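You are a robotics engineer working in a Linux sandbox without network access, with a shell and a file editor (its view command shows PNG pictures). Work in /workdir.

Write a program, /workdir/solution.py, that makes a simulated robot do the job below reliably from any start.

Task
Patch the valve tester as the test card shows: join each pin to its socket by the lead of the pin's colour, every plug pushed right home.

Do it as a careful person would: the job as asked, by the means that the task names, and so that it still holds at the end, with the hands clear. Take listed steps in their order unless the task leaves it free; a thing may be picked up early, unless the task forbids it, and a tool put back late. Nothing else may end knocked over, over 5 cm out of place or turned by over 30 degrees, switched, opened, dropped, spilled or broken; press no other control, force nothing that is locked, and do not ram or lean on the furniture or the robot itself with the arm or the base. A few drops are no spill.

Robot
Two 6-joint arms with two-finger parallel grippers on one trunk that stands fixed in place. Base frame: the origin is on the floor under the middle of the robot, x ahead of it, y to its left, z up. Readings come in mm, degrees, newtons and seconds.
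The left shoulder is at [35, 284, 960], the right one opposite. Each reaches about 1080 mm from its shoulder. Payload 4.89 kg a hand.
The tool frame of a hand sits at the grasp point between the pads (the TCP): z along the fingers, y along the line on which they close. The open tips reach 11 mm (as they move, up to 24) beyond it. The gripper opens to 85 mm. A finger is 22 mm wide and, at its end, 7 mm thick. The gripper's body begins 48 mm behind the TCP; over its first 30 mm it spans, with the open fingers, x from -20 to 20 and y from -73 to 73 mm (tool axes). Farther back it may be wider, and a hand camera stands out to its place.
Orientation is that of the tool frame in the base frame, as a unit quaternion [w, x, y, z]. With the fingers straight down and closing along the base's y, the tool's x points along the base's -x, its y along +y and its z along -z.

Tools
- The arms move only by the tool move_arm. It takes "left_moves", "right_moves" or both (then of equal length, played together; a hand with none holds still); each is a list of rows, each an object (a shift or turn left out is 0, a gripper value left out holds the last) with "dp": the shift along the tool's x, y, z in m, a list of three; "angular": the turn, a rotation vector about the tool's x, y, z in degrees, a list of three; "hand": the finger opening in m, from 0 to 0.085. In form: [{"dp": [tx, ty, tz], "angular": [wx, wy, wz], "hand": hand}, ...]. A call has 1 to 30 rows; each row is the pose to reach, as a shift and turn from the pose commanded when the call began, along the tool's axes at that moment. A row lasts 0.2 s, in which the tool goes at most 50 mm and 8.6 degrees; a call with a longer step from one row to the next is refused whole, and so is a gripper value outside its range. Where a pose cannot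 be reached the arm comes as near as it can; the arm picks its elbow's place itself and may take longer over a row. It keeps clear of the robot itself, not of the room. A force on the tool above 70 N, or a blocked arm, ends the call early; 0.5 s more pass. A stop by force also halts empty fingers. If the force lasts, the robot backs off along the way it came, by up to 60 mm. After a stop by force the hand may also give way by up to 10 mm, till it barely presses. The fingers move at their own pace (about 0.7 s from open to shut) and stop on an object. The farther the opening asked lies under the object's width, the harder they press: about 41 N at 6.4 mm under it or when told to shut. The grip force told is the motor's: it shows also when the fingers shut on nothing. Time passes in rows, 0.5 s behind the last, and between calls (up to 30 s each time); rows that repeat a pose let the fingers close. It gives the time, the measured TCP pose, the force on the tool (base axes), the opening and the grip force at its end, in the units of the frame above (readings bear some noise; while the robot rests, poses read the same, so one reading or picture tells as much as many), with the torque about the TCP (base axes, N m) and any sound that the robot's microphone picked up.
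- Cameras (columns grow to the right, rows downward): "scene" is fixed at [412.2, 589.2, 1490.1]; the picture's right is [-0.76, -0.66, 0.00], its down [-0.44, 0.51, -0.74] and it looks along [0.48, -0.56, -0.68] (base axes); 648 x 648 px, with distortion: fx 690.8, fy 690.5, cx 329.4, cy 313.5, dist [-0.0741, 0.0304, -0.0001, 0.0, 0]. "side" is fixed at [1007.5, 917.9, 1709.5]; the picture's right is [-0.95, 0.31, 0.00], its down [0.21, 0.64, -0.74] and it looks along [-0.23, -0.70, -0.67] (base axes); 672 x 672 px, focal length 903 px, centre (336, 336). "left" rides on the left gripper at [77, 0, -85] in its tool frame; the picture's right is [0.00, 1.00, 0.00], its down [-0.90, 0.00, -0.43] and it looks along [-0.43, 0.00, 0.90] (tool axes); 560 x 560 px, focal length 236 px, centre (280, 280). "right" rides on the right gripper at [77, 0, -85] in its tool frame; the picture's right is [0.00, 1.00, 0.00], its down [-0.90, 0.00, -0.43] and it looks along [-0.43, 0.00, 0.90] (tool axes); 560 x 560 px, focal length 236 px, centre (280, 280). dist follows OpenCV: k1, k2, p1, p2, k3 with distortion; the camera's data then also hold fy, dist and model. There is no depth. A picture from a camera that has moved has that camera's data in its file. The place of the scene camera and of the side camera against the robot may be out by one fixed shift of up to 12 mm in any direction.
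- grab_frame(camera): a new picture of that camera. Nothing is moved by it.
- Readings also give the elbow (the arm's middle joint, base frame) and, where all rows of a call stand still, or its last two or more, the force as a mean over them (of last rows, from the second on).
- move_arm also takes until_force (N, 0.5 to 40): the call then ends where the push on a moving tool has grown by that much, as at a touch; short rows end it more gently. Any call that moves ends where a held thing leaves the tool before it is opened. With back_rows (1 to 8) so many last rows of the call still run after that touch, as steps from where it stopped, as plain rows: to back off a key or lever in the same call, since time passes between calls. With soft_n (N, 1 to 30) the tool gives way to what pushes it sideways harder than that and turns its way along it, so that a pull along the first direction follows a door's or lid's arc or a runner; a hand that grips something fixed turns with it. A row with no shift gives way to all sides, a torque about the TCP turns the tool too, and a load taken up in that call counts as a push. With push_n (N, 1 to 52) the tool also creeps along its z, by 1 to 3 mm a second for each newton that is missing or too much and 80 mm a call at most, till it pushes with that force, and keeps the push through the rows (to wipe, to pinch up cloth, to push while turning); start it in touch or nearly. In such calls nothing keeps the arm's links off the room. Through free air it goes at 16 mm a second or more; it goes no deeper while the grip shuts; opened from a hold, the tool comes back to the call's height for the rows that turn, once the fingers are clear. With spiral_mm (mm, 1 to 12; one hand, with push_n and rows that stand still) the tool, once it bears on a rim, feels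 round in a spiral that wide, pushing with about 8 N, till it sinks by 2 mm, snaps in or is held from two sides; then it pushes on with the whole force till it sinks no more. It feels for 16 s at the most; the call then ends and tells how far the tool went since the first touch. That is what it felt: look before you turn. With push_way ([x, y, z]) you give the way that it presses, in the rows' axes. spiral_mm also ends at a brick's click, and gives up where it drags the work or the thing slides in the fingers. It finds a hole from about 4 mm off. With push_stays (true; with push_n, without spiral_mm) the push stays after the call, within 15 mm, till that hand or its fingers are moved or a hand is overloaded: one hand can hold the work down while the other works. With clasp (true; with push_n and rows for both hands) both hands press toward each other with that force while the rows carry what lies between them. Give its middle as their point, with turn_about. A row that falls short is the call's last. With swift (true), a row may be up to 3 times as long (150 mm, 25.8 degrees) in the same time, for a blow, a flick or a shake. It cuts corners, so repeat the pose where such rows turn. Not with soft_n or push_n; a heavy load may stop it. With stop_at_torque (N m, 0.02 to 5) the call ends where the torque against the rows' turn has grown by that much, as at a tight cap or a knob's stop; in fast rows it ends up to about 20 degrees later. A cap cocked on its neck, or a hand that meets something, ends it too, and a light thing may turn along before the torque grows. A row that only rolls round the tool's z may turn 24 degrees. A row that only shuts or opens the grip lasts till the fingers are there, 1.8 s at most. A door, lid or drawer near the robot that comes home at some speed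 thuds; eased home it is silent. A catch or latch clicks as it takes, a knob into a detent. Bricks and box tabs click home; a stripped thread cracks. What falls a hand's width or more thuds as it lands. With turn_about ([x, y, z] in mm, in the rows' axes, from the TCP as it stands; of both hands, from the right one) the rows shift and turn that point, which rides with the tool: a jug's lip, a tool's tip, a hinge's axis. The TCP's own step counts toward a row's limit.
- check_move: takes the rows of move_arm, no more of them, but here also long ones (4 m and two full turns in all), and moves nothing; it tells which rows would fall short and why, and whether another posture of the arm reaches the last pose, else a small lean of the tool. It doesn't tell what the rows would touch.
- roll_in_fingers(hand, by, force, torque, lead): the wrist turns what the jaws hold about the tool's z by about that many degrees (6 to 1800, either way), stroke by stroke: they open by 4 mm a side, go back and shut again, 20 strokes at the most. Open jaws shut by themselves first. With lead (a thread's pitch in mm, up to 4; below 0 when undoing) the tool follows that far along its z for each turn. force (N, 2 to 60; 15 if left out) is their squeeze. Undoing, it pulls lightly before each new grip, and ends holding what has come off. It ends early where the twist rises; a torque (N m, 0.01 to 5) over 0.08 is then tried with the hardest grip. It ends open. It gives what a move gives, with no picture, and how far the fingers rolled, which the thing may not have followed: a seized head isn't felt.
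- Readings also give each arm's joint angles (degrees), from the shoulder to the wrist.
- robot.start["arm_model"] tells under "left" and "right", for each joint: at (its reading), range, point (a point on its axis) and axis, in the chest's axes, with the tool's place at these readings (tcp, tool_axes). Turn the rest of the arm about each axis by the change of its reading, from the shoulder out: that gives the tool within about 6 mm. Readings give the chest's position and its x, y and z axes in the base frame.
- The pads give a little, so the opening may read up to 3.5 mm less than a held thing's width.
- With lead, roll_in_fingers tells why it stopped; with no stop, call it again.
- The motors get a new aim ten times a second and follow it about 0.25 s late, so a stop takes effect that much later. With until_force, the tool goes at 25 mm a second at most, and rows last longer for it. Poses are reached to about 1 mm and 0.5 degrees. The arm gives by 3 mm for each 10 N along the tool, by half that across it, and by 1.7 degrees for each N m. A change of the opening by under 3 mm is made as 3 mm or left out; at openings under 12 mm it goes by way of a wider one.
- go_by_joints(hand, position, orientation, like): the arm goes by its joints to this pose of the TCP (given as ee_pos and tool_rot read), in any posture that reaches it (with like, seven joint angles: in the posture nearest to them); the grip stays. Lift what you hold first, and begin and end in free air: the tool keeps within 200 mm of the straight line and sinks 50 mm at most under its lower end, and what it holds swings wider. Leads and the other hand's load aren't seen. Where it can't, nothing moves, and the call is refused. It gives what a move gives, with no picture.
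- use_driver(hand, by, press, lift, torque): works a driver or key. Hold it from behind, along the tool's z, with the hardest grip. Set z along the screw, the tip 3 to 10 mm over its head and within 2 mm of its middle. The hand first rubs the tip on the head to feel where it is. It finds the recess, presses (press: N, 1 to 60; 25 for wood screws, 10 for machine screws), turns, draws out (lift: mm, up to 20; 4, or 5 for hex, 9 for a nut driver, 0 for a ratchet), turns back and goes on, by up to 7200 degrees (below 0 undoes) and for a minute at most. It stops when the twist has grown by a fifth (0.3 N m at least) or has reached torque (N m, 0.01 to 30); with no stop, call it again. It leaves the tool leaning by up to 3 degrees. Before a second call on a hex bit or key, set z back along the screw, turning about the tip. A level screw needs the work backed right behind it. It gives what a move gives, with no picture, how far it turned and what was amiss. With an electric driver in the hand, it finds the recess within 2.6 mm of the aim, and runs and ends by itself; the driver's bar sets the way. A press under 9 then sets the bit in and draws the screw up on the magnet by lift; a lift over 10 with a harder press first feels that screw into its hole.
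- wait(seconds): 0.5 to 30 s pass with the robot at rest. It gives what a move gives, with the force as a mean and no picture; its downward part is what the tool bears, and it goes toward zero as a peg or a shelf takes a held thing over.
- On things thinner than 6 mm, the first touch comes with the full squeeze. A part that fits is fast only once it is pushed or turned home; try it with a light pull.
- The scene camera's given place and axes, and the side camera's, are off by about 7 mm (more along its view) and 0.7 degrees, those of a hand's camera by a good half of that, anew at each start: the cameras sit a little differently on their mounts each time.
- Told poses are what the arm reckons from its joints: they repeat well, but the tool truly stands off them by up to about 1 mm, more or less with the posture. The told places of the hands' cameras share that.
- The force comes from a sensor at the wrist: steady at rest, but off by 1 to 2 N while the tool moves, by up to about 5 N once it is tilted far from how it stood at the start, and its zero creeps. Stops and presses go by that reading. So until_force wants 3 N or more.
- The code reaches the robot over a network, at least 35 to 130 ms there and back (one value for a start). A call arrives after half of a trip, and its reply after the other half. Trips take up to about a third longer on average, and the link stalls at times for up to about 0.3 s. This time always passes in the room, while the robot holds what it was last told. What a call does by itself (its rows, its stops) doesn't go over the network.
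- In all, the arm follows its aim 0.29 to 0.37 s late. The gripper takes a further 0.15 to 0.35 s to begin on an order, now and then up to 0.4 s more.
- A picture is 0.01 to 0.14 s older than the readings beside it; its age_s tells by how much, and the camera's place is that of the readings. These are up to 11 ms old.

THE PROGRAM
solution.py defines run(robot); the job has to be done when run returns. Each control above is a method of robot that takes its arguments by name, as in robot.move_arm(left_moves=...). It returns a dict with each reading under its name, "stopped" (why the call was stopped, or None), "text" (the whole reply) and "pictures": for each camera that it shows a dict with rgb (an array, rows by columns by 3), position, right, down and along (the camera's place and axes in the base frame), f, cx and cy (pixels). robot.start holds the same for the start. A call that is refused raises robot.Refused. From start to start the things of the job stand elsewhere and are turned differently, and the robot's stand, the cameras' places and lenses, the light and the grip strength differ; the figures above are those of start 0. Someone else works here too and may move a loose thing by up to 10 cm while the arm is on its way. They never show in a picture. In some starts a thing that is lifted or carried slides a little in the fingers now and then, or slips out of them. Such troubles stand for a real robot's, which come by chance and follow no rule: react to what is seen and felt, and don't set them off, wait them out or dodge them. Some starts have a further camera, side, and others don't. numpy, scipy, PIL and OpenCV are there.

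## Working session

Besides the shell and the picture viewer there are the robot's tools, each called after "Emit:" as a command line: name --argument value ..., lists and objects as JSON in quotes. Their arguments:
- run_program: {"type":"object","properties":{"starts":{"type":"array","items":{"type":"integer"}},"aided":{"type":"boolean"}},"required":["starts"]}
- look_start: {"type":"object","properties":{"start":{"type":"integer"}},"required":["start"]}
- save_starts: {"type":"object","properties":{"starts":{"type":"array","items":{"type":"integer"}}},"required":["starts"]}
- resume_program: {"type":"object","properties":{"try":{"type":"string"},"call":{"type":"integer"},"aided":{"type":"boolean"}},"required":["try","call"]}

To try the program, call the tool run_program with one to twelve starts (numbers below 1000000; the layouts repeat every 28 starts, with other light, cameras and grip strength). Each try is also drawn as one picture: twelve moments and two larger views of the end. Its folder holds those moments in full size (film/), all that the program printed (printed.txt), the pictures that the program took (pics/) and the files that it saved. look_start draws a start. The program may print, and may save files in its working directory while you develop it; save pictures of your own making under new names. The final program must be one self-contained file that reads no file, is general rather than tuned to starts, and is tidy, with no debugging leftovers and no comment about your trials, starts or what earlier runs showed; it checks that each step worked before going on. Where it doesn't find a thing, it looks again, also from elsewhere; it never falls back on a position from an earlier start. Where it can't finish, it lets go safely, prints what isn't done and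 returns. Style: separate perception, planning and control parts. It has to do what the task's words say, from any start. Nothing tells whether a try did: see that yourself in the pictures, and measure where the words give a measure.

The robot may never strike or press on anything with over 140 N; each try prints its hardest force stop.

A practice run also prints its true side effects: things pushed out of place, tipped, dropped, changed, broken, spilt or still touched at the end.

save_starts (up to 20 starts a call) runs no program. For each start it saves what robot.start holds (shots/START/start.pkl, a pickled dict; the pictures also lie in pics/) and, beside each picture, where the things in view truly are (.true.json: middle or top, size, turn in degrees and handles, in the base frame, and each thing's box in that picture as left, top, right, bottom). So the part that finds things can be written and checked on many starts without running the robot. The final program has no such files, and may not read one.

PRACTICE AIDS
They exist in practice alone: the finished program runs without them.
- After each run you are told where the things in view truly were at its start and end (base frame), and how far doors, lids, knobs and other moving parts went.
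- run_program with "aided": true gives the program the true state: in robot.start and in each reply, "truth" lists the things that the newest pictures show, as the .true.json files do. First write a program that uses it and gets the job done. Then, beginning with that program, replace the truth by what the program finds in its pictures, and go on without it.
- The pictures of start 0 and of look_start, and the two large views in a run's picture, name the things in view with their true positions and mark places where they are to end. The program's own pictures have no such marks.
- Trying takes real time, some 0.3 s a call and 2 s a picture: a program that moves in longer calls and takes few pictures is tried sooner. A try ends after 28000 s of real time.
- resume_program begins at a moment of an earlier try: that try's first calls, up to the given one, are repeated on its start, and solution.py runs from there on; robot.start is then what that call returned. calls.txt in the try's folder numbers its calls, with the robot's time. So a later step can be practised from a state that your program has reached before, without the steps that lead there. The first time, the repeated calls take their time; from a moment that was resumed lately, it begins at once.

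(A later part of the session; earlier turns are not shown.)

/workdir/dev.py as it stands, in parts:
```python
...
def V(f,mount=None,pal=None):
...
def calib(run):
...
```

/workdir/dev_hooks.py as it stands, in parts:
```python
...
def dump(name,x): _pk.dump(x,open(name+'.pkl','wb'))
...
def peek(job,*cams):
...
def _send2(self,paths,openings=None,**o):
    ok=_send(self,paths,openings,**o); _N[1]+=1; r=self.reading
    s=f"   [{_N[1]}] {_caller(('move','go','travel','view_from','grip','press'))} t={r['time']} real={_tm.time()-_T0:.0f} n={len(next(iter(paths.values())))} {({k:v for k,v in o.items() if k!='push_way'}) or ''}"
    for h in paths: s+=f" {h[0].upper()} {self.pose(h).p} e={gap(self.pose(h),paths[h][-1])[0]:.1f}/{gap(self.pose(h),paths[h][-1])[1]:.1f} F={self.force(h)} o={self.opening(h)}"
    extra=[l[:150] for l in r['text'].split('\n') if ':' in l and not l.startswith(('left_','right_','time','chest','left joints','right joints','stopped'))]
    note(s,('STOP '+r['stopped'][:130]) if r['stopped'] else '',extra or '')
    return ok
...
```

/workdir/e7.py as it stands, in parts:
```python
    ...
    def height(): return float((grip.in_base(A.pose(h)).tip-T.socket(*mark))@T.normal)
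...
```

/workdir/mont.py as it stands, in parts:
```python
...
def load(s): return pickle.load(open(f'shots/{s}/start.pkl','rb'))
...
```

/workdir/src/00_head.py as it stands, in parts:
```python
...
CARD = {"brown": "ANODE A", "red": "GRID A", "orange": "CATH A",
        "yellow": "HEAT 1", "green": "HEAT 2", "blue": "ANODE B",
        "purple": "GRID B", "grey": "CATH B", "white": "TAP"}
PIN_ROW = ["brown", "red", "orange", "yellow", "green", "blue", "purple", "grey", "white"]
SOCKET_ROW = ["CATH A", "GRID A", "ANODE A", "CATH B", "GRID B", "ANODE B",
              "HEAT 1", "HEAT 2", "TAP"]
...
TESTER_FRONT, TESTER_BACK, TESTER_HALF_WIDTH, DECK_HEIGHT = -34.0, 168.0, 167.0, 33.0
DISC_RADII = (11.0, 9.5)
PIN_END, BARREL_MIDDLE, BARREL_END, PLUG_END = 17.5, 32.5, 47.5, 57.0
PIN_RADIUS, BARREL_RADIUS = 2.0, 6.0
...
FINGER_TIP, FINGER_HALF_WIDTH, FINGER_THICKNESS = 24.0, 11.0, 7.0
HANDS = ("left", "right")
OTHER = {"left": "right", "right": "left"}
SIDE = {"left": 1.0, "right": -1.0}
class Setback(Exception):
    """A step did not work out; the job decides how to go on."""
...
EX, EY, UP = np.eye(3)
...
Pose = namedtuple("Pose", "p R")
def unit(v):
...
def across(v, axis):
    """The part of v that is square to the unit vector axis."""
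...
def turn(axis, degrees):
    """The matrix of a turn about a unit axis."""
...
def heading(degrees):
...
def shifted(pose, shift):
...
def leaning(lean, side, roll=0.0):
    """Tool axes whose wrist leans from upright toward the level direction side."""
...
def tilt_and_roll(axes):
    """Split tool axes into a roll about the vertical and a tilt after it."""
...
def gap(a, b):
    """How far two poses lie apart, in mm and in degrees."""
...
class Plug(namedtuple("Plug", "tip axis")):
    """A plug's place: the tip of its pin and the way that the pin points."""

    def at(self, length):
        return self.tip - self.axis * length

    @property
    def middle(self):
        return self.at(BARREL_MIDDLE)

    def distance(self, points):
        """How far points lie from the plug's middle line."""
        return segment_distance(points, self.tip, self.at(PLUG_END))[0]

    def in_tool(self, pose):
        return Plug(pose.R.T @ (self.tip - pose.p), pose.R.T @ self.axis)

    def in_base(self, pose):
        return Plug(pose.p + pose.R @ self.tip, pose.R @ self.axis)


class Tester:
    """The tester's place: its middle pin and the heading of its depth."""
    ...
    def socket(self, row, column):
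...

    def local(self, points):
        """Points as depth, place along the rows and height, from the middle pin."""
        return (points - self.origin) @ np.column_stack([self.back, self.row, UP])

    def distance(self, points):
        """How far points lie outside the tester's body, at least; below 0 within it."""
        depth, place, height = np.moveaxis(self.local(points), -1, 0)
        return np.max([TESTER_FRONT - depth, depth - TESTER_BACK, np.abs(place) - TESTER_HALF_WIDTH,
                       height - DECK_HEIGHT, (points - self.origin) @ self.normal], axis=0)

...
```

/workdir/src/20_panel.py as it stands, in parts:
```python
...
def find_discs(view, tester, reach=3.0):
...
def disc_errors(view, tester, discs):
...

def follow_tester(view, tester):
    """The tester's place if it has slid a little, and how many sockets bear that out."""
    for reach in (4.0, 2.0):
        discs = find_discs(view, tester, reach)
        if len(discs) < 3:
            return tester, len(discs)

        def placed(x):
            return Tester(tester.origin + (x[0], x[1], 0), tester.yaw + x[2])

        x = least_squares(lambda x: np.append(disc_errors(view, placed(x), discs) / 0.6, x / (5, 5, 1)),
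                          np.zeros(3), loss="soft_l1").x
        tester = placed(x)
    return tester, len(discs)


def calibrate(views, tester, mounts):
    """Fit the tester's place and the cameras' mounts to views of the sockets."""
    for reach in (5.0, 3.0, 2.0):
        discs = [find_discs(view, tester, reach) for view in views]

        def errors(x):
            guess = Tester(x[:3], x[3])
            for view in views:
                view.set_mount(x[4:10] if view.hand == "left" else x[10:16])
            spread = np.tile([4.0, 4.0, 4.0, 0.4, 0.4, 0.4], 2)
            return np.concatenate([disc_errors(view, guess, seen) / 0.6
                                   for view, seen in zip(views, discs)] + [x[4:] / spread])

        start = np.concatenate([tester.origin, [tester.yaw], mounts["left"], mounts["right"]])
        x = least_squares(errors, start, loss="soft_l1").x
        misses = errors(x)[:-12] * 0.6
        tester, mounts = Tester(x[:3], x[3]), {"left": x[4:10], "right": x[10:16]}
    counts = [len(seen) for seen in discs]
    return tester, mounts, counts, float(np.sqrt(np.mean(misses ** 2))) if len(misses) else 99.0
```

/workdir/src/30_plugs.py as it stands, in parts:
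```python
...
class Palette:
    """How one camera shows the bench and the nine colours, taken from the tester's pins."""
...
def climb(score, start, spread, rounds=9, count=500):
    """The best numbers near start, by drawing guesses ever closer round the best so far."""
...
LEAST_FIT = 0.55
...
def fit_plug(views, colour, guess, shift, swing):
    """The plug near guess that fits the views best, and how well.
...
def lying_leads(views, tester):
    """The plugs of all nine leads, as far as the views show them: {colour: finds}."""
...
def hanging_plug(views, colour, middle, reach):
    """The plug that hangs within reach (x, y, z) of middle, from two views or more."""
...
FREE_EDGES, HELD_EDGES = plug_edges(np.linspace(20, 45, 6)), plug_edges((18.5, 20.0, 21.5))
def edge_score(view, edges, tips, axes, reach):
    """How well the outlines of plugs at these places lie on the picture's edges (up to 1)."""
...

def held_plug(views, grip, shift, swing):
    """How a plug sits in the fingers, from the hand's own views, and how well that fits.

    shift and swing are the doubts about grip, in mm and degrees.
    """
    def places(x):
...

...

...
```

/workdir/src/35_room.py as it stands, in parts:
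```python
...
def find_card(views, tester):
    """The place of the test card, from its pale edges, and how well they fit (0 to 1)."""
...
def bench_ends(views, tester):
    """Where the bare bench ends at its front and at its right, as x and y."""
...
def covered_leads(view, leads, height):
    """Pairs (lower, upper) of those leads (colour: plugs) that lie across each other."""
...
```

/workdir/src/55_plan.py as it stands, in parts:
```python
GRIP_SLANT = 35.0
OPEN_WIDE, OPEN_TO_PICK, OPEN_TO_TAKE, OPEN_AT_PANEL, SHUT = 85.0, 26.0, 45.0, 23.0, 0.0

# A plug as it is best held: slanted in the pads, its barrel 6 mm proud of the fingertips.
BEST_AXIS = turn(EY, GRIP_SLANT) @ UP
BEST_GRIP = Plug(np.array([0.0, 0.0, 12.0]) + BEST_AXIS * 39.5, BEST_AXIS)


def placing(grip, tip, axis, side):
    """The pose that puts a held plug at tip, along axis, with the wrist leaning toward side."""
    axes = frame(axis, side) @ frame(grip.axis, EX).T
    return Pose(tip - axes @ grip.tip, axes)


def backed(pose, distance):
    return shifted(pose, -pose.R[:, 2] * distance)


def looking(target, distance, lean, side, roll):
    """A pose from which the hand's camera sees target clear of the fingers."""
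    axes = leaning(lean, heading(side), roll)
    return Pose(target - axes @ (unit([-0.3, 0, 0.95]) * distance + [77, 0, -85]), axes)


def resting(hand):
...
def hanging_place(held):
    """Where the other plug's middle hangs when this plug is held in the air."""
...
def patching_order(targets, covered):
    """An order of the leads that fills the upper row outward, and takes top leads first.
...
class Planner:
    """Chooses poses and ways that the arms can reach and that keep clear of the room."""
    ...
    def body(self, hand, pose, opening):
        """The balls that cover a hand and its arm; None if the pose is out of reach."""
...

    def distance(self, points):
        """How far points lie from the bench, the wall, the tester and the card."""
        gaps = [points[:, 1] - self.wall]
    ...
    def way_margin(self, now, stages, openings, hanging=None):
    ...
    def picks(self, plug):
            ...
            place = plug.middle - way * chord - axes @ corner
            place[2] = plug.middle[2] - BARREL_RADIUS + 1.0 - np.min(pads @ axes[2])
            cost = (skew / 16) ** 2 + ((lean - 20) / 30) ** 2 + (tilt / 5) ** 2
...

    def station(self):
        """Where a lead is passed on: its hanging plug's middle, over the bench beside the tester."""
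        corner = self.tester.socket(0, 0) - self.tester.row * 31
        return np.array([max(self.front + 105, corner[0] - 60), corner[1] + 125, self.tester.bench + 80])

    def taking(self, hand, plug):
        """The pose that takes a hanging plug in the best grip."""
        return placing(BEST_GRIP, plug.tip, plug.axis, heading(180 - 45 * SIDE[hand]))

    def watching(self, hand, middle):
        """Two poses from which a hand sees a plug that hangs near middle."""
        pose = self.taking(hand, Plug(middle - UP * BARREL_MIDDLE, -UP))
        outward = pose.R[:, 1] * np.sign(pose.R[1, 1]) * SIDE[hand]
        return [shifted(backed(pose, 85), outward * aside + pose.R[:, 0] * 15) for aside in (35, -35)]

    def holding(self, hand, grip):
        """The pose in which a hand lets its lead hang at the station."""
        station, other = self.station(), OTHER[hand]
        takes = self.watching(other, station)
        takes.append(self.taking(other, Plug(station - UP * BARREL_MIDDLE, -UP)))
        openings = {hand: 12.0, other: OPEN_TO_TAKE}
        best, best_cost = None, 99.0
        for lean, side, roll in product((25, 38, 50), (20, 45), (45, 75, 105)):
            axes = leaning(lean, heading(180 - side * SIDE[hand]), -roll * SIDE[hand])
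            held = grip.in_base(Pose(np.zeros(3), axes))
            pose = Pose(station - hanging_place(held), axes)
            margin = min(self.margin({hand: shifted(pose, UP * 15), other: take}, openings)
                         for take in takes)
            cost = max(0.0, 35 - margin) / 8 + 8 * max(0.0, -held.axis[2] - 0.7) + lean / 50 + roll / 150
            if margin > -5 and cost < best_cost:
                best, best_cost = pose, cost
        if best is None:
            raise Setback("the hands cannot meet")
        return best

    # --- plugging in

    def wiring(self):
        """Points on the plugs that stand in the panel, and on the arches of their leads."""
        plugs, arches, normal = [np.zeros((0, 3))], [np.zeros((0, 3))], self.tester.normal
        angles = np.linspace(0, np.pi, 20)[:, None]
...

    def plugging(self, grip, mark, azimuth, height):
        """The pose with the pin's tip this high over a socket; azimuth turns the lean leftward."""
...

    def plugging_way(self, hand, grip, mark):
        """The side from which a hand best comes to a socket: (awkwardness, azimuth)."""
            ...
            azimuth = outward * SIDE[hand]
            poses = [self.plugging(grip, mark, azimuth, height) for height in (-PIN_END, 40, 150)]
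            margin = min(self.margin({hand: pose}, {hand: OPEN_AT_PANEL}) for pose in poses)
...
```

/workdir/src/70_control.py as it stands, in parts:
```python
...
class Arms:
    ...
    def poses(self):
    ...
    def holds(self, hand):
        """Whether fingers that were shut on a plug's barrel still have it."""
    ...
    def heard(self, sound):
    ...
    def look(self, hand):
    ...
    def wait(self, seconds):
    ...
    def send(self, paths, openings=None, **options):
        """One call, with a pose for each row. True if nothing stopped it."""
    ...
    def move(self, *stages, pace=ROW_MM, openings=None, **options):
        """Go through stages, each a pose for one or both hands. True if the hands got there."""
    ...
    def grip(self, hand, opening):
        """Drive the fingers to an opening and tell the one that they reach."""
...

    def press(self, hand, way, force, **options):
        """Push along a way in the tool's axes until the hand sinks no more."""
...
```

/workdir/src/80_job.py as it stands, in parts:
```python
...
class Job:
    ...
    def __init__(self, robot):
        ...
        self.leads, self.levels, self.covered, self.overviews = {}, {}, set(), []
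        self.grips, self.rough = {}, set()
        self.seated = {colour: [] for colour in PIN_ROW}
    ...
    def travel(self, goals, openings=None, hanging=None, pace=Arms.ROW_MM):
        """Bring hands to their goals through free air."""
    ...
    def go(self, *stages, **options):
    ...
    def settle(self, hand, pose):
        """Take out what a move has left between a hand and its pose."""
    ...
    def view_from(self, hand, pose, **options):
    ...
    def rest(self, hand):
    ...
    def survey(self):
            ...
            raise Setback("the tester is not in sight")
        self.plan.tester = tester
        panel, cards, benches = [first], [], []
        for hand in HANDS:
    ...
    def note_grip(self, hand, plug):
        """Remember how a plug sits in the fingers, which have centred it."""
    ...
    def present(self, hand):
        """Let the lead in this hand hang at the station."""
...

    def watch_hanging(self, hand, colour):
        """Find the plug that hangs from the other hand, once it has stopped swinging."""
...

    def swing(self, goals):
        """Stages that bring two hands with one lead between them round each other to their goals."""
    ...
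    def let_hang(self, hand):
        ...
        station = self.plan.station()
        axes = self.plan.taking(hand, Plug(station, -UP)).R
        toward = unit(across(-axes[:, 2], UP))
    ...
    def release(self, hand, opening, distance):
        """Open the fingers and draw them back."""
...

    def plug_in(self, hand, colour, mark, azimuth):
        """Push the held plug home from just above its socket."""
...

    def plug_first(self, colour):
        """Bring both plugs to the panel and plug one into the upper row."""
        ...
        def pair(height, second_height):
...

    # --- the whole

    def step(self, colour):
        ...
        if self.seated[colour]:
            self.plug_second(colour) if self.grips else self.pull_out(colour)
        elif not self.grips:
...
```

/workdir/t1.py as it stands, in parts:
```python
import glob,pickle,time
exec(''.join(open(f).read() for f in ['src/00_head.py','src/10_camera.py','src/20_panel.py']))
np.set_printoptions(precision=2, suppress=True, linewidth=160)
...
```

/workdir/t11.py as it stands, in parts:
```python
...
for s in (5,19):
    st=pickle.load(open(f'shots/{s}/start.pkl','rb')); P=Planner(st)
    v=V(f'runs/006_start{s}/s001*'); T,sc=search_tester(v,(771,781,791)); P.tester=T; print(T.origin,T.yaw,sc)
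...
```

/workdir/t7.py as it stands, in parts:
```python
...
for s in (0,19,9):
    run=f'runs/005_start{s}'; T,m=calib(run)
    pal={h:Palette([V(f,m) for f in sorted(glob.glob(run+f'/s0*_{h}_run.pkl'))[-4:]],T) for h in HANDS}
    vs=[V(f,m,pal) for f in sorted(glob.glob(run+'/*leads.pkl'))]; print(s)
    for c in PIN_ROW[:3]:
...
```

View /workdir/v/a.png

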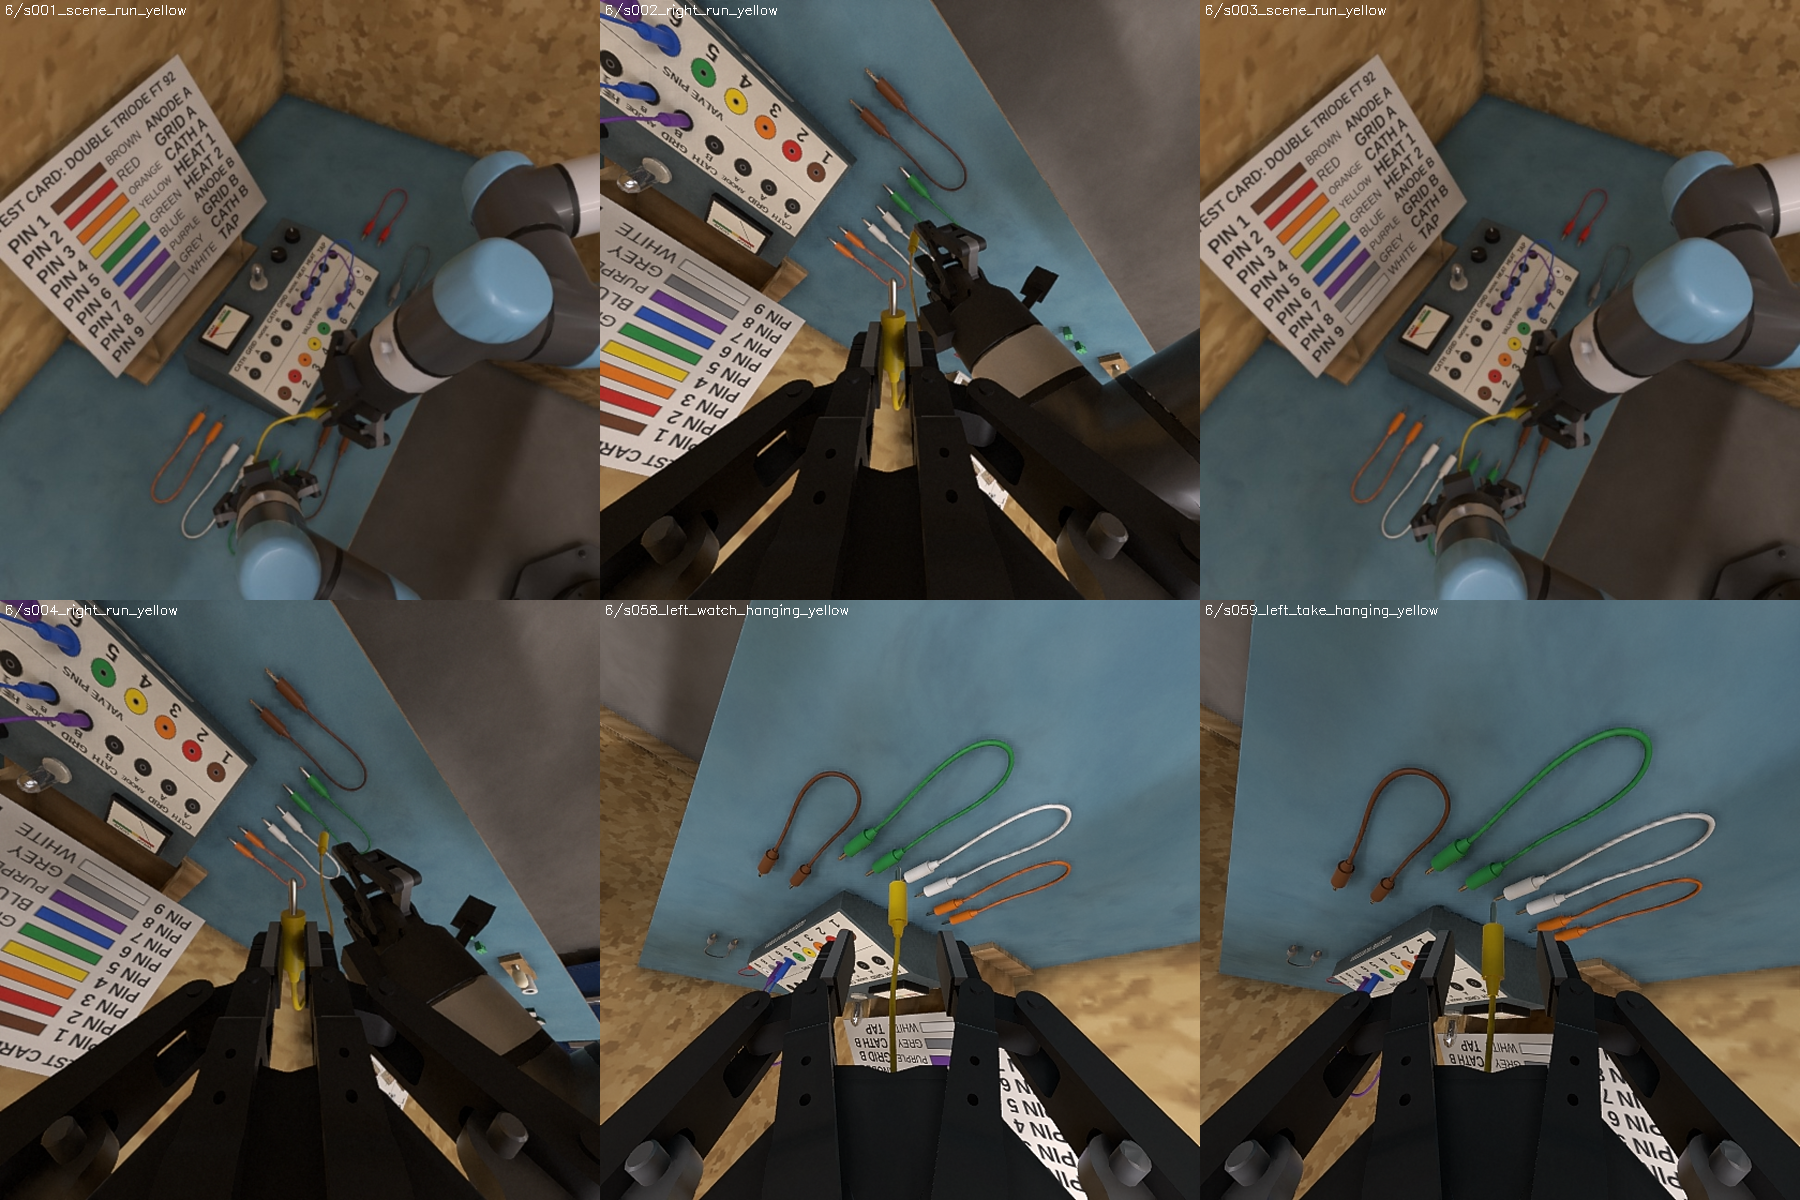

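```bash
cd /workdir; python - <<'EOF'
import re
def sub(path,old,new,count=1):
    s=open(path).read(); assert old in s,(path,old[:60]); open(path,'w').write(s.replace(old,new,count))
def cut(path,start,end,new):
    s=open(path).read(); i=s.index(start); j=s.index(end,i) if end else len(s); open(path,'w').write(s[:i]+new+s[j:])

cut('src/20_panel.py','def follow_tester','def calibrate','''def follow_tester(view, tester, mark, reach):
    """The tester as a view shows it round one socket, and how many sockets bear that out.

    reach is how far it may lie from where it is thought to be, in mm.
    """
    before = tester
    for span in (reach, 2.0):
        discs = find_discs(view, tester, span)
        if not discs:
            return tester, 0
        doubts = np.repeat([0.4 + np.linalg.norm(tester.socket(*other) - tester.socket(*mark)) / 50
                            for other in discs], 2)

        def errors(x):
            guess = Tester(before.origin + x[:3], before.yaw + x[3])
            return np.append(disc_errors(view, guess, discs) / doubts, x / (reach, reach, 1, reach / 10))

        x = least_squares(errors, np.zeros(4), loss="soft_l1").x
        tester = Tester(before.origin + x[:3], before.yaw + x[3])
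    return tester, len(discs)


''')
cut('src/30_plugs.py','def held_plug',None,'''def held_plug(view, grip, touched=None):
    """How a plug sits in the fingers, from the hand's own view, and how well that fits.

    The view hardly tells how far off the plug is. If its pin stands on the panel of the
    touched tester, that tells.
    """
    def places(x):
        angles = np.radians(grip.slant + x[:, 3])
        axes = np.column_stack([np.sin(angles), 0 * angles, np.cos(angles)])
        pivots = grip.at(PINCH) + x[:, :3] @ np.array([grip.axis, EY, np.cross(EY, grip.axis)])
        tips, axes = view.tool.p + (pivots + axes * PINCH) @ view.tool.R.T, axes @ view.tool.R.T
        if touched:
            tips = tips - axes * (touched.height(tips) / (axes @ touched.normal))[:, None]
        return tips, axes

    def score(x, reach):
        doubt = np.sum(np.log1p((x / (2.0, 0.7, 1.0, 4.0)) ** 2), axis=1)
        return edge_score(view, HELD_EDGES, *places(x), reach) - 0.02 * doubt

    spread = np.array([5.0, 0.6, 4.0, 8.0])
    rough, _ = climb(lambda x: score(x, 1.0), np.zeros(4), spread, rounds=6, count=1500)
    best, _ = climb(lambda x: score(x, 0.5), rough, spread / 3)
    tips, axes = places(best[None])
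    return Plug(tips[0], axes[0]).in_tool(view.tool), float(edge_score(view, HELD_EDGES, tips, axes, 0.5)[0])


''')
sub('src/00_head.py','''    def distance(self, points):
        """How far points lie from the plug's middle line."""''','''    @property
    def slant(self):
        """Of a plug in tool axes: its angle to the fingers."""
        return float(np.degrees(np.arctan2(self.axis[0], self.axis[2])))

    def distance(self, points):
        """How far points lie from the plug's middle line."""''')
sub('src/00_head.py','''    def local(self, points):''','''    def height(self, points):
        """How far points lie over the panel's plane."""
        return (points - self.origin) @ self.normal

    def local(self, points):''')
sub('src/00_head.py',"height - DECK_HEIGHT, (points - self.origin) @ self.normal], axis=0)","height - DECK_HEIGHT, self.height(points)], axis=0)")
sub('src/00_head.py',"PIN_END, BARREL_MIDDLE, BARREL_END, PLUG_END = 17.5, 32.5, 47.5, 57.0","PIN_END, BARREL_MIDDLE, PINCH, BARREL_END, PLUG_END = 17.5, 32.5, 39.5, 47.5, 57.0")

P='src/55_plan.py'
cut(P,'GRIP_SLANT = 35.0','def placing','''OPEN_WIDE, OPEN_TO_PICK, OPEN_TO_TAKE, OPEN_AT_PANEL, SHUT = 85.0, 26.0, 45.0, 23.0, 0.0

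# The side from which each hand comes to a hanging plug, as a heading.
TAKING_SIDE = {"left": 158.0, "right": 245.0}


def slanted_grip(slant):
    """A plug slanted in the pads, its barrel 6 mm proud of the fingertips."""
    axis = turn(EY, slant) @ UP
    return Plug(UP * 12.0 + axis * PINCH, axis)


BEST_GRIP = slanted_grip(39.0)


def is_fit_to_plug(grip):
    """Whether a plug is held firmly, and so that the fingers let it go right home."""
    corner = np.array([FINGER_HALF_WIDTH, 0, FINGER_TIP])
    proud = (grip.at(PIN_END) - corner) @ grip.axis
    return 1.5 < proud < 13 and 24 < grip.slant < 56 and grip.distance(UP * 12.0) < 8


''')
sub(P,'def backed','''def plugging(tester, grip, mark, azimuth, height):
    """The pose with the pin's tip this high over a socket; azimuth turns the lean leftward."""
    return placing(grip, tester.socket(*mark) + tester.normal * height, -tester.normal,
                   turn(tester.normal, -azimuth) @ -tester.uphill)


def backed''')
cut(P,'    def plugging(self','    def plugging_way','')
sub(P,'self.plugging(grip, mark, azimuth, height)','plugging(self.tester, grip, mark, azimuth, height)')
sub(P,'plug.middle[2] - BARREL_RADIUS + 1.0 - np.min','plug.middle[2] - BARREL_RADIUS + 0.2 - np.min')
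cut(P,'    def station','    # --- plugging in','''    def station(self):
        """Where a lead is passed on: its hanging plug's middle, over the bench beside the tester."""
        corner = self.tester.socket(0, 0) - self.tester.row * 31
        return np.array([max(self.front + 105, corner[0] - 60), corner[1] + 150, self.tester.bench + 92])

    def upright_taking(self, hand, middle, veer=0.0):
        """The pose that takes a plug which hangs straight down."""
        return placing(BEST_GRIP, middle - UP * BARREL_MIDDLE, -UP, heading(TAKING_SIDE[hand] + veer))

    def taking(self, hand, plug, grip, holder, veer):
        """The pose that takes a hanging plug in this grip, clear of the holder's pose."""
        upright = self.upright_taking(hand, plug.middle, veer)
        openings = {hand: OPEN_TO_TAKE, OTHER[hand]: 12.0}

        def cost(pose):
            margin = min(self.margin({hand: backed(pose, back), OTHER[hand]: holder}, openings)
                         for back in (0, 50))
            return max(0.0, 15 - margin) + gap(pose, upright)[1] / 10

        pose = min((placing(grip, plug.tip, plug.axis, heading(TAKING_SIDE[hand] + veer + more))
                    for more in (0, -20, 20, -40, 40, -70, 70)), key=cost)
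        if cost(pose) > 25:
            raise Setback("the hanging plug cannot be reached")
        return pose

    def watching(self, hand, middle, veer=0.0):
        """Two poses from which a hand sees a plug that hangs near middle."""
        pose = self.upright_taking(hand, middle, veer)
        outward = pose.R[:, 1] * np.sign(pose.R[:, 1] @ (EY * SIDE[hand] + EX))
        return [shifted(backed(pose, 85), outward * aside + pose.R[:, 0] * 15) for aside in (35, -35)]

    def holding(self, hand, grip):
        """The pose in which a hand lets its lead hang at the station.

        The cable should leave toward the other hand: it then bends away from that hand's body.
        """
        station, other = self.station(), OTHER[hand]
        takes = self.watching(other, station) + [self.upright_taking(other, station)]
        openings = {hand: 12.0, other: OPEN_TO_TAKE}
        ways = []
        for lean, side, roll in product((12, 25, 38, 50), (-20, 20, 45, 75), (45, 75, 105, 135, 160)):
            axes = leaning(lean, heading(180 - side * SIDE[hand]), -roll * SIDE[hand])
            held = grip.in_base(Pose(np.zeros(3), axes))
            facing = unit(across(-held.axis, UP)) @ heading(TAKING_SIDE[other])
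            cost = 8 * max(0.0, -held.axis[2] - 0.7) + lean / 50 + roll / 150 + 2 * (1 - facing)
            ways.append((cost, Pose(station - hanging_place(held), axes)))
        best, best_cost = None, 99.0
        for cost, pose in sorted(ways, key=lambda way: way[0]):
            if cost > best_cost:
                break
            margin = min(self.margin({hand: shifted(pose, UP * 15), other: take}, openings)
                         for take in takes)
            cost += max(0.0, 35 - margin) / 8
            if margin > -5 and cost < best_cost:
                best, best_cost = pose, cost
        if best is None:
            raise Setback("the hands cannot meet")
        return best

''')
EOF
cat > t9.py <<'EOF'
from dev import *
def note(*a): pass
for s in map(int,sys.argv[1:]):
    run=f'runs/005_start{s}'; T,m=calib(run)
    pal={h:Palette([V(f,m) for f in sorted(glob.glob(run+f'/s0*_{h}_run.pkl'))[-4:]],T) for h in HANDS}
    vs=[V(f,m,pal) for f in sorted(glob.glob(run+'/*leads.pkl'))]; cv=[V(f,m,pal) for f in sorted(glob.glob(run+'/*card.pkl'))]
    P=Planner(pickle.load(open(f'shots/{s}/start.pkl','rb'))); P.tester=T; P.card,_=find_card(cv,T); P.front,P.wall=bench_ends(vs,T)
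    finds=lying_leads(vs,T); leads={c:[f.plug for f in p] for c,p in finds.items()}
    cov=set().union(*[covered_leads(v,leads,T.bench) for v in vs]); tg={c:SOCKET_ROW.index(CARD[c]) for c in PIN_ROW}
    order=patching_order(tg,cov); print(s,len(leads),cov,order,P.station())
    for h in HANDS:
      for g in (BEST_GRIP,slanted_grip(70),slanted_grip(100)):
        t=time.time(); H=P.holding(h,g); ax=g.in_base(H).axis; print('  hold',h,H.p,*tilt_and_roll(H.R),'exit',np.degrees(np.arctan2(-ax[1],-ax[0])).round()%360,ax[2].round(2),[round(P.margin({h:H,OTHER[h]:w},{h:12,OTHER[h]:45})) for w in P.watching(OTHER[h],P.station())+[P.upright_taking(OTHER[h],P.station())]],'%.1f'%(time.time()-t))
    for c in order:
        up,lo=(1,tg[c]),(0,PIN_ROW.index(c))
        print(f'  {c:7s}',[[(h[0],'%.1f/%d %.1f/%d'%(*P.plugging_way(h,g,up),*P.plugging_way(OTHER[h],g,lo))) for h in HANDS] for g in (slanted_grip(35),slanted_grip(39),slanted_grip(45))])
        P.patched.append((up,lo))
EOF
python t9.py 0 5 19
```

```text
0 9 {('grey', 'yellow')} ['blue', 'purple', 'yellow', 'grey', 'brown', 'red', 'orange', 'green', 'white'] [757.  298.5 832.2]
  hold left [ 784.4  361.6 1032.4] [  4.1 -11.3   0. ] -105.00000000000001 exit 245.0 -0.69 [113, 109, 78] 0.0
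  hold left [ 780.5  371.8 1052.8] [-8.5 -8.5  0. ] -105.00000000000001 exit 251.0 -0.43 [118, 133, 91] 0.0
  hold left [ 772.1  361.8 1078.6] [-11.6  -3.1   0. ] -105.00000000000001 exit 256.0 -0.01 [118, 125, 91] 0.0
  hold right [ 814.7  259.8 1040.4] [ 17.1 -47.    0. ] 105.00000000000001 exit 152.0 -0.54 [91, 74, 67] 0.2
  hold right [ 793.6  231.  1040.8] [ 26.9 -26.9  -0. ] 105.00000000000001 exit 124.0 -0.56 [130, 92, 81] 0.3
  hold right [ 786.3  250.3 1082.6] [ 26.9 -26.9  -0. ] 135.0 exit 129.0 0.14 [126, 108, 98] 0.2
  blue    [[('l', '0.1/55 0.1/-15'), ('r', '0.1/-55 0.1/15')], [('l', '0.1/55 0.1/-15'), ('r', '0.1/-55 0.1/15')], [('l', '0.1/55 0.1/-15'), ('r', '0.1/-55 0.1/15')]]
  purple  [[('l', '0.1/55 0.1/-15'), ('r', '2.6/15 0.2/0')], [('l', '0.1/55 0.1/-15'), ('r', '2.6/15 0.2/0')], [('l', '0.1/55 0.1/-15'), ('r', '2.6/15 0.4/-15')]]
  yellow  [[('l', '5.5/-15 0.1/-15'), ('r', '0.4/-75 0.1/15')], [('l', '5.3/-15 0.1/-15'), ('r', '0.3/-75 0.1/15')], [('l', '4.9/-15 0.1/-15'), ('r', '0.2/-75 0.1/15')]]
  grey    [[('l', '0.3/75 0.1/-15'), ('r', '3.5/15 0.2/0')], [('l', '0.3/75 0.1/-15'), ('r', '3.5/15 0.2/0')], [('l', '0.2/75 0.1/-15'), ('r', '3.3/15 0.4/-15')]]
  brown   [[('l', '0.1/55 0.1/-15'), ('r', '2.3/0 0.1/15')], [('l', '0.1/55 0.1/-15'), ('r', '2.4/0 0.1/15')], [('l', '0.1/55 0.1/-15'), ('r', '2.5/15 0.1/15')]]
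  red     [[('l', '1.5/90 0.1/-15'), ('r', '6.7/-55 0.2/0')], [('l', '1.3/90 0.1/-15'), ('r', '6.2/0 0.2/0')], [('l', '1.1/90 0.1/-15'), ('r', '4.8/0 0.4/-15')]]
  orange  [[('l', '0.4/75 0.2/0'), ('r', '5.5/15 0.2/0')], [('l', '0.3/75 0.2/0'), ('r', '5.3/15 0.2/0')], [('l', '0.2/75 0.4/0'), ('r', '4.9/15 0.4/0')]]
  green   [[('l', '4.3/-15 0.3/0'), ('r', '0.3/-75 0.3/0')], [('l', '4.4/-15 0.2/0'), ('r', '0.2/-75 0.2/0')], [('l', '4.4/-15 0.4/0'), ('r', '0.2/-75 0.4/0')]]
  white   [[('l', '2.4/0 0.1/-15'), ('r', '0.1/-55 0.2/0')], [('l', '2.5/-15 0.1/-15'), ('r', '0.1/-55 0.2/0')], [('l', '2.6/-15 0.1/-15'), ('r', '0.1/-55 0.4/-15')]]
5 9 {('blue', 'red')} ['purple', 'grey', 'brown', 'red', 'orange', 'blue', 'yellow', 'green', 'white'] [721.8 138.9 832.2]
  hold left [ 749.2  202.  1032.3] [  4.1 -11.3   0. ] -105.00000000000001 exit 245.0 -0.69 [113, 109, 78] 0.0
  hold left [ 745.3  212.2 1052.8] [-8.5 -8.5  0. ] -105.00000000000001 exit 251.0 -0.43 [118, 133, 91] 0.0
  hold left [ 736.9  202.2 1078.6] [-11.6  -3.1   0. ] -105.00000000000001 exit 256.0 -0.01 [118, 125, 91] 0.0
  hold right [ 777.2   99.8 1030.5] [  4.1 -11.3   0. ] 135.0 exit 146.0 -0.7 [113, 106, 75] 0.0
  hold right [ 778.8   87.2 1052.8] [11.6 -3.1  0. ] 135.0 exit 139.0 -0.43 [139, 127, 93] 0.0
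  hold right [ 761.9   93.9 1082. ] [11.6 -3.1  0. ] 135.0 exit 134.0 0.07 [129, 117, 99] 0.0
  purple  [[('l', '0.1/55 0.1/-15'), ('r', '0.1/-55 0.1/15')], [('l', '0.1/55 0.1/-15'), ('r', '0.1/-55 0.1/15')], [('l', '0.1/55 0.1/-15'), ('r', '0.1/-55 0.1/15')]]
  grey    [[('l', '0.1/55 0.1/-15'), ('r', '1.0/0 0.2/0')], [('l', '0.1/55 0.1/-15'), ('r', '1.0/0 0.2/0')], [('l', '0.1/55 0.1/-15'), ('r', '1.0/0 0.4/0')]]
  brown   [[('l', '0.1/55 0.1/-15'), ('r', '1.1/0 0.1/15')], [('l', '0.1/55 0.1/-15'), ('r', '1.0/0 0.1/15')], [('l', '0.1/55 0.1/-15'), ('r', '1.0/0 0.1/15')]]
  red     [[('l', '1.5/90 0.1/-15'), ('r', '4.7/-55 0.2/0')], [('l', '1.3/90 0.1/-15'), ('r', '4.6/-55 0.2/0')], [('l', '1.1/90 0.1/-15'), ('r', '4.8/0 0.4/-15')]]
  orange  [[('l', '0.4/75 0.1/-15'), ('r', '5.5/15 0.2/0')], [('l', '0.3/75 0.1/-15'), ('r', '5.3/15 0.2/0')], [('l', '0.2/75 0.1/-15'), ('r', '4.9/15 0.4/-15')]]
  blue    [[('l', '8.8/55 0.2/0'), ('r', '2.2/-90 0.1/15')], [('l', '8.1/0 0.2/0'), ('r', '2.1/-90 0.1/15')], [('l', '5.9/0 0.4/15'), ('r', '1.9/-90 0.1/15')]]
  yellow  [[('l', '9.8/-15 0.1/-15'), ('r', '1.5/-90 0.2/0')], [('l', '11.2/0 0.1/-15'), ('r', '1.4/-90 0.2/0')], [('l', '10.3/0 0.1/-15'), ('r', '1.1/-90 0.4/-15')]]
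  green   [[('l', '5.3/0 0.3/0'), ('r', '0.3/-75 0.3/0')], [('l', '10.1/15 0.2/0'), ('r', '0.2/-75 0.2/0')], [('l', '9.7/15 0.4/0'), ('r', '0.2/-75 0.4/0')]]
  white   [[('l', '8.9/35 0.1/-15'), ('r', '0.1/-55 0.2/0')], [('l', '10.2/35 0.1/-15'), ('r', '0.1/-55 0.2/0')], [('l', '11.8/35 0.1/-15'), ('r', '0.1/-55 2.6/15')]]
19 9 {('yellow', 'grey'), ('green', 'brown')} ['blue', 'purple', 'grey', 'brown', 'red', 'orange', 'yellow', 'green', 'white'] [786.3 246.3 832.5]
  hold left [ 813.7  309.3 1032.6] [  4.1 -11.3   0. ] -105.00000000000001 exit 245.0 -0.69 [113, 109, 78] 0.0
  hold left [ 809.8  319.5 1053.1] [-8.5 -8.5  0. ] -105.00000000000001 exit 251.0 -0.43 [120, 133, 93] 0.0
  hold left [ 801.4  309.6 1078.9] [-11.6  -3.1   0. ] -105.00000000000001 exit 256.0 -0.01 [120, 125, 93] 0.0
  hold right [ 838.4  202.  1033.7] [ 13.  -35.7   0. ] 105.00000000000001 exit 145.0 -0.65 [100, 76, 73] 0.1
  hold right [ 842.8  201.9 1062. ] [ 26.9 -26.9  -0. ] 135.0 exit 148.0 -0.27 [138, 114, 97] 0.2
  hold right [ 814.8  220.7 1091. ] [ 26.9 -26.9  -0. ] 160.0 exit 149.0 0.39 [117, 113, 98] 0.2
  blue    [[('l', '0.1/55 0.1/-15'), ('r', '0.1/-55 0.1/15')], [('l', '0.1/55 0.1/-15'), ('r', '0.1/-55 0.1/15')], [('l', '0.1/55 0.1/-15'), ('r', '0.1/-55 0.1/15')]]
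  purple  [[('l', '0.1/55 0.1/-15'), ('r', '2.6/15 0.2/0')], [('l', '0.1/55 0.1/-15'), ('r', '2.6/15 0.2/0')], [('l', '0.1/55 0.1/-15'), ('r', '2.6/15 0.4/-15')]]
  grey    [[('l', '0.1/55 0.1/-15'), ('r', '1.0/0 0.2/0')], [('l', '0.1/55 0.1/-15'), ('r', '1.0/0 0.2/0')], [('l', '0.1/55 0.1/-15'), ('r', '1.0/0 0.4/-15')]]
  brown   [[('l', '0.1/55 0.1/-15'), ('r', '1.1/0 0.1/15')], [('l', '0.1/55 0.1/-15'), ('r', '1.0/0 0.1/15')], [('l', '0.1/55 0.1/-15'), ('r', '1.0/0 0.1/15')]]
  red     [[('l', '1.5/90 0.1/-15'), ('r', '4.7/-55 0.2/0')], [('l', '1.3/90 0.1/-15'), ('r', '4.6/-55 0.2/0')], [('l', '1.1/90 0.1/-15'), ('r', '4.8/0 0.4/-15')]]
  orange  [[('l', '0.4/75 0.1/-15'), ('r', '5.5/15 0.2/0')], [('l', '0.3/75 0.1/-15'), ('r', '5.3/15 0.2/0')], [('l', '0.2/75 0.1/-15'), ('r', '4.9/15 0.4/-15')]]
  yellow  [[('l', '9.8/-15 0.1/-15'), ('r', '1.5/-90 0.2/0')], [('l', '9.5/-15 0.1/-15'), ('r', '1.4/-90 0.2/0')], [('l', '8.8/-15 0.1/-15'), ('r', '1.1/-90 0.4/-15')]]
  green   [[('l', '4.3/-15 0.3/0'), ('r', '0.3/-75 0.3/0')], [('l', '4.4/-15 0.2/0'), ('r', '0.2/-75 0.2/0')], [('l', '4.4/-15 0.4/0'), ('r', '0.2/-75 0.4/0')]]
  white   [[('l', '2.4/0 0.1/-15'), ('r', '0.1/-55 0.2/0')], [('l', '2.5/-15 0.1/-15'), ('r', '0.1/-55 0.2/0')], [('l', '2.6/-15 0.1/-15'), ('r', '0.1/-55 0.4/-15')]]
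```

```bash
cd /workdir; cat > ed.py <<'EOF'
def sub(path,old,new,count=1):
    s=open(path).read(); assert old in s,(path,old[:60]); open(path,'w').write(s.replace(old,new,count))
def cut(path,start,end,new):
    s=open(path).read(); i=s.index(start); j=s.index(end,i) if end else len(s); open(path,'w').write(s[:i]+new+s[j:])
J='src/80_job.py'; C='src/70_control.py'; P='src/55_plan.py'; H='src/00_head.py'; G='src/30_plugs.py'; R='src/35_room.py'; N='src/20_panel.py'; K='src/50_kin.py'
EOF
python - <<'EOF'
from ed import *
sub(J,"        self.plan.tester = tester\n        panel,","        self.plan.tester, self.plan.wall = tester, tester.origin[1] - 550\n        panel,")
cut(J,'    def watch_hanging','    def swing','''    def watch_hanging(self, hand, colour, veer):
        """Find the plug that hangs from the other hand, once it has stopped swinging."""
        holder = self.arms.pose(OTHER[hand])
        middle = hanging_place(self.grips[OTHER[hand]].in_base(holder))
        views = []
        for more in (0, 25, -25):
            near, far = self.plan.watching(hand, middle, veer + more)
            if min(self.plan.margin({hand: pose, OTHER[hand]: holder}, dict.fromkeys(HANDS, OPEN_TO_TAKE))
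                   for pose in (near, far)) < 5:
                continue
            self.travel({hand: near}, openings={hand: OPEN_TO_TAKE})
            self.arms.wait(4)
            views = [self.arms.look(hand), self.view_from(hand, far)]
            plug, fit = hanging_plug(views, colour, middle, (70, 70, 55))
            note("hanging", plug, fit, "expected", middle, "held", self.grips[OTHER[hand]].in_base(holder))
            if fit > 0.4:
                middle = plug.middle
            if fit > LEAST_FIT:
                return plug, views
        raise Setback("no plug hangs from the hand")

    def take_hanging(self, hand, colour):
        """Take the plug that hangs from the other hand; after a miss, from another side."""
        self.present(OTHER[hand])
        holder = self.arms.pose(OTHER[hand])
        veer, slant = ((0, 0), (20, 6), (-20, 6))[self.misses % 3]
        grip = slanted_grip(BEST_GRIP.slant + slant)
        self.misses += 1
        plug, views = self.watch_hanging(hand, colour, veer)
        self.go({hand: backed(self.plan.taking(hand, plug, grip, holder, veer), 50)}, pace=25)
        plug, fit = fit_plug(views + [self.arms.look(hand)], colour, plug, (2, 2, 2), (4, 4))
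        note("refit", plug, fit)
        if fit < LEAST_FIT:
            raise Setback("the hanging plug does not keep still")
        pose = self.plan.taking(hand, plug, grip, holder, veer)
        self.go({hand: pose}, pace=15)
        self.settle(hand, pose)
        width = self.arms.grip(hand, SHUT)
        self.note_grip(hand, plug)
        grip, fit = held_plug(self.arms.look(hand), self.grips[hand])
        note("TAKEN", width, grip.in_base(self.arms.pose(hand)), grip.slant, grip.tip - self.grips[hand].tip, fit)
        if not (10.5 < width < 13.5 and is_fit_to_plug(grip)):
            self.release(hand, OPEN_TO_TAKE, 60)
            raise Setback("the hanging plug was not caught well")
        self.grips[hand], self.misses = grip, 0

''')
sub(J,"axes = self.plan.taking(hand, Plug(station, -UP)).R","axes = self.plan.upright_taking(hand, station).R")
sub(J,"self.grips, self.rough = {}, set()","self.grips, self.rough, self.misses = {}, set(), 0")
cut(J,'    def plug_in','    def plug_first','''    def sink(self, hand, tester, depth, force):
        """Lower the held pin until it is this deep in the panel or meets this force; tell its depth."""
        def now():
            return -float(tester.height(self.grips[hand].in_base(self.arms.pose(hand)).tip))

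        self.arms.feel(hand, -tester.normal * (depth - now()), force)
        if not self.arms.holds(hand):
            raise Setback("the plug left the fingers")
        return now()

    def feel_panel(self, hand, mark, azimuth):
        """Stand the held pin on the panel beside its socket, to see just where both of them are."""
        view = self.arms.look(hand)
        tester, count = follow_tester(view, self.plan.tester, mark, 4.0)
        self.grips[hand], fit = held_plug(view, self.grips[hand])
        note("hover", tester.origin - self.plan.tester.origin, count, self.grips[hand].tip, self.grips[hand].slant, fit)
        pose = plugging(tester, self.grips[hand], mark, azimuth, 12)
        self.go({hand: shifted(pose, pose.R[:, 1] * 5.5)}, pace=12)
        depth = self.sink(hand, tester, 14, 6)
        if depth < -7:
            depth = self.sink(hand, tester, 14, 12)
        view = self.arms.look(hand)
        tester, count = follow_tester(view, tester, mark, 3.0)
        self.grips[hand], fit = held_plug(view, self.grips[hand], tester)
        note("touch", depth, tester.origin - self.plan.tester.origin, count, self.grips[hand].tip, self.grips[hand].slant, fit)
        view.name and dump(view.name[:4] + "_touch", (tester.origin, tester.yaw, tuple(self.grips[hand]), mark))
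        if abs(depth) > 9 or not is_fit_to_plug(self.grips[hand]):
            self.rough.add(hand)
            raise Setback("the plug has shifted in the fingers")
        return tester

    def find_hole(self, hand, tester, mark, azimuth):
        """Dab with the held pin on its socket's middle and round it, until it goes in."""
        grip = self.grips[hand]
        aim = plugging(tester, grip, mark, azimuth, 2.5)
        ways = np.array([unit(across(aim.R[:, 0], tester.normal)), aim.R[:, 1]])
        for offset in DABS:
            pose = self.arms.pose(hand)
            lifted = shifted(pose, tester.normal * (2.5 - tester.height(grip.in_base(pose).tip)))
            self.go({hand: lifted}, {hand: shifted(aim, offset @ ways)}, pace=6)
            depths = [0.0, self.sink(hand, tester, 9, 7)]
            while depths[-2] + 0.5 < depths[-1] < 4:
                depths.append(self.sink(hand, tester, 9, 9))
            note("DAB", offset, depths[1:], ways @ (grip.in_base(self.arms.pose(hand)).tip - tester.socket(*mark)))
            if depths[-1] >= 4:
                return
        raise Setback("the pin does not find its hole")

    def push_home(self, hand, tester):
        """Push a plug whose pin is in its hole, harder and harder, until it snaps home."""
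        for force in (24, 40):
            depth = self.sink(hand, tester, PIN_END + 25, force)
            note("PUSH", force, depth, self.arms.heard("snap"))
            if self.arms.heard("snap"):
                return
        self.arms.press(hand, self.grips[hand].axis, 52)
        note("PUSH", 52, -tester.height(self.grips[hand].in_base(self.arms.pose(hand)).tip), self.arms.heard("snap"))
        if not self.arms.heard("snap"):
            raise Setback("the plug does not go home")

    def plug_in(self, hand, colour, mark, azimuth):
        """Push the held plug home from a little above its socket, and let it go."""
        above = self.arms.pose(hand)
        try:
            tester = self.feel_panel(hand, mark, azimuth)
            self.find_hole(hand, tester, mark, azimuth)
            peek(self, hand)
            self.push_home(hand, tester)
        except Setback:
            peek(self, hand)
            pose, normal = self.arms.pose(hand), self.plan.tester.normal
            self.arms.move({hand: shifted(pose, normal * ((above.p - pose.p) @ normal))}, pace=5)
            raise
        peek(self, hand)
        self.seated[colour].append(mark)
        self.release(hand, OPEN_AT_PANEL, 150)

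''')
cut(J,'    def plug_first','    # --- the whole','''    def pair(self, first, mark, azimuth, height):
        """Poses with one hand's plug this high over a socket, and the other's plug waiting near."""
        tester, second = self.plan.tester, OTHER[first]
        grips = {hand: self.grips.get(hand, BEST_GRIP) for hand in HANDS}
        waiting = plugging(tester, grips[second], mark, SIDE[second] * 25, 62 + 0.75 * height)
        return {first: plugging(tester, grips[first], mark, azimuth, height),
                second: shifted(waiting, -tester.row * SIDE[second] * 95 - tester.uphill * 90)}

    def plug_first(self, colour):
        """Bring both plugs to the panel and plug one into the upper row."""
        plan = self.plan
        upper, lower = (1, self.targets[colour]), (0, PIN_ROW.index(colour))
        ways = {hand: (plan.plugging_way(hand, self.grips[hand], upper),
                       plan.plugging_way(OTHER[hand], self.grips[OTHER[hand]], lower)) for hand in HANDS}
        first = min(HANDS, key=lambda hand: ways[hand][0][0] + ways[hand][1][0])
        _, azimuth = ways[first][0]
        note("ways", ways, first)
        high = self.pair(first, upper, azimuth, 165)
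        if gap(self.arms.pose(first), self.pair(first, upper, azimuth, 20)[first])[0] > 40:
            shift = across(plan.station() - np.mean([pose.p for pose in high.values()], axis=0), UP)
            stages = self.swing({hand: shifted(pose, shift * 0.7) for hand, pose in high.items()}) + [high]
            note("pair margin", plan.way_margin(self.arms.poses(), stages, {h: 12 for h in HANDS}))
            self.go(*stages, pace=30)
        self.go(self.pair(first, upper, azimuth, 20), pace=20)
        self.plug_in(first, colour, upper, azimuth)

    def plug_second(self, colour):
        """Plug the held end into the pin of the lead's colour."""
        (hand, grip), = self.grips.items()
        tester, mark = self.plan.tester, (0, PIN_ROW.index(colour))
        self.rest(OTHER[hand])
        _, azimuth = self.plan.plugging_way(hand, grip, mark)
        self.go({hand: shifted(plugging(tester, grip, mark, azimuth, 60), -tester.uphill * 35)},
                {hand: plugging(tester, grip, mark, azimuth, 45)},
                {hand: plugging(tester, grip, mark, azimuth, 20)}, pace=20)
        self.plug_in(hand, colour, mark, azimuth)

    def pull_out(self, colour):
        """Take a lead whose free end was lost out of the panel again."""
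        raise NotImplementedError("pull_out")

''')
sub(J,"self.plug_second(colour) if self.grips else","self.plug_second(colour) if self.grips and not rough else")
cut(C,'    def press',None,'''    def feel(self, hand, shift, force):
        """Go slowly by a shift, until the push on the hand has grown by this force."""
        pose, rows = self.pose(hand), min(self.ROWS_A_CALL, int(np.linalg.norm(shift) / 1.6) + 1)
        self.send({hand: [shifted(pose, shift * (row + 1) / rows) for row in range(rows)]},
                  until_force=force)

    def press(self, hand, way, force):
        """Push along a way in the tool's axes until the hand sinks no more."""
        self.send({hand: [self.pose(hand)] * 3}, push_n=force, push_way=way.tolist(), spiral_mm=1)


''')
sub(P,'def slanted_grip','''# Where a pin is tried round its socket's middle: toward the wrist and aside, in mm.
DABS = np.array([(0, 0), (1.6, 0), (-1.6, 0), (0.8, 1.3), (-0.8, -1.3), (3.1, 0), (-3.1, 0),
                 (0.8, -1.3), (-0.8, 1.3)])


def slanted_grip''')
EOF
sed -i "s/'grip','press'/'grip','press','feel'/" dev_hooks.py; ./build.sh dev_hooks.py e4.py
```

```text
1777 solution.py
```

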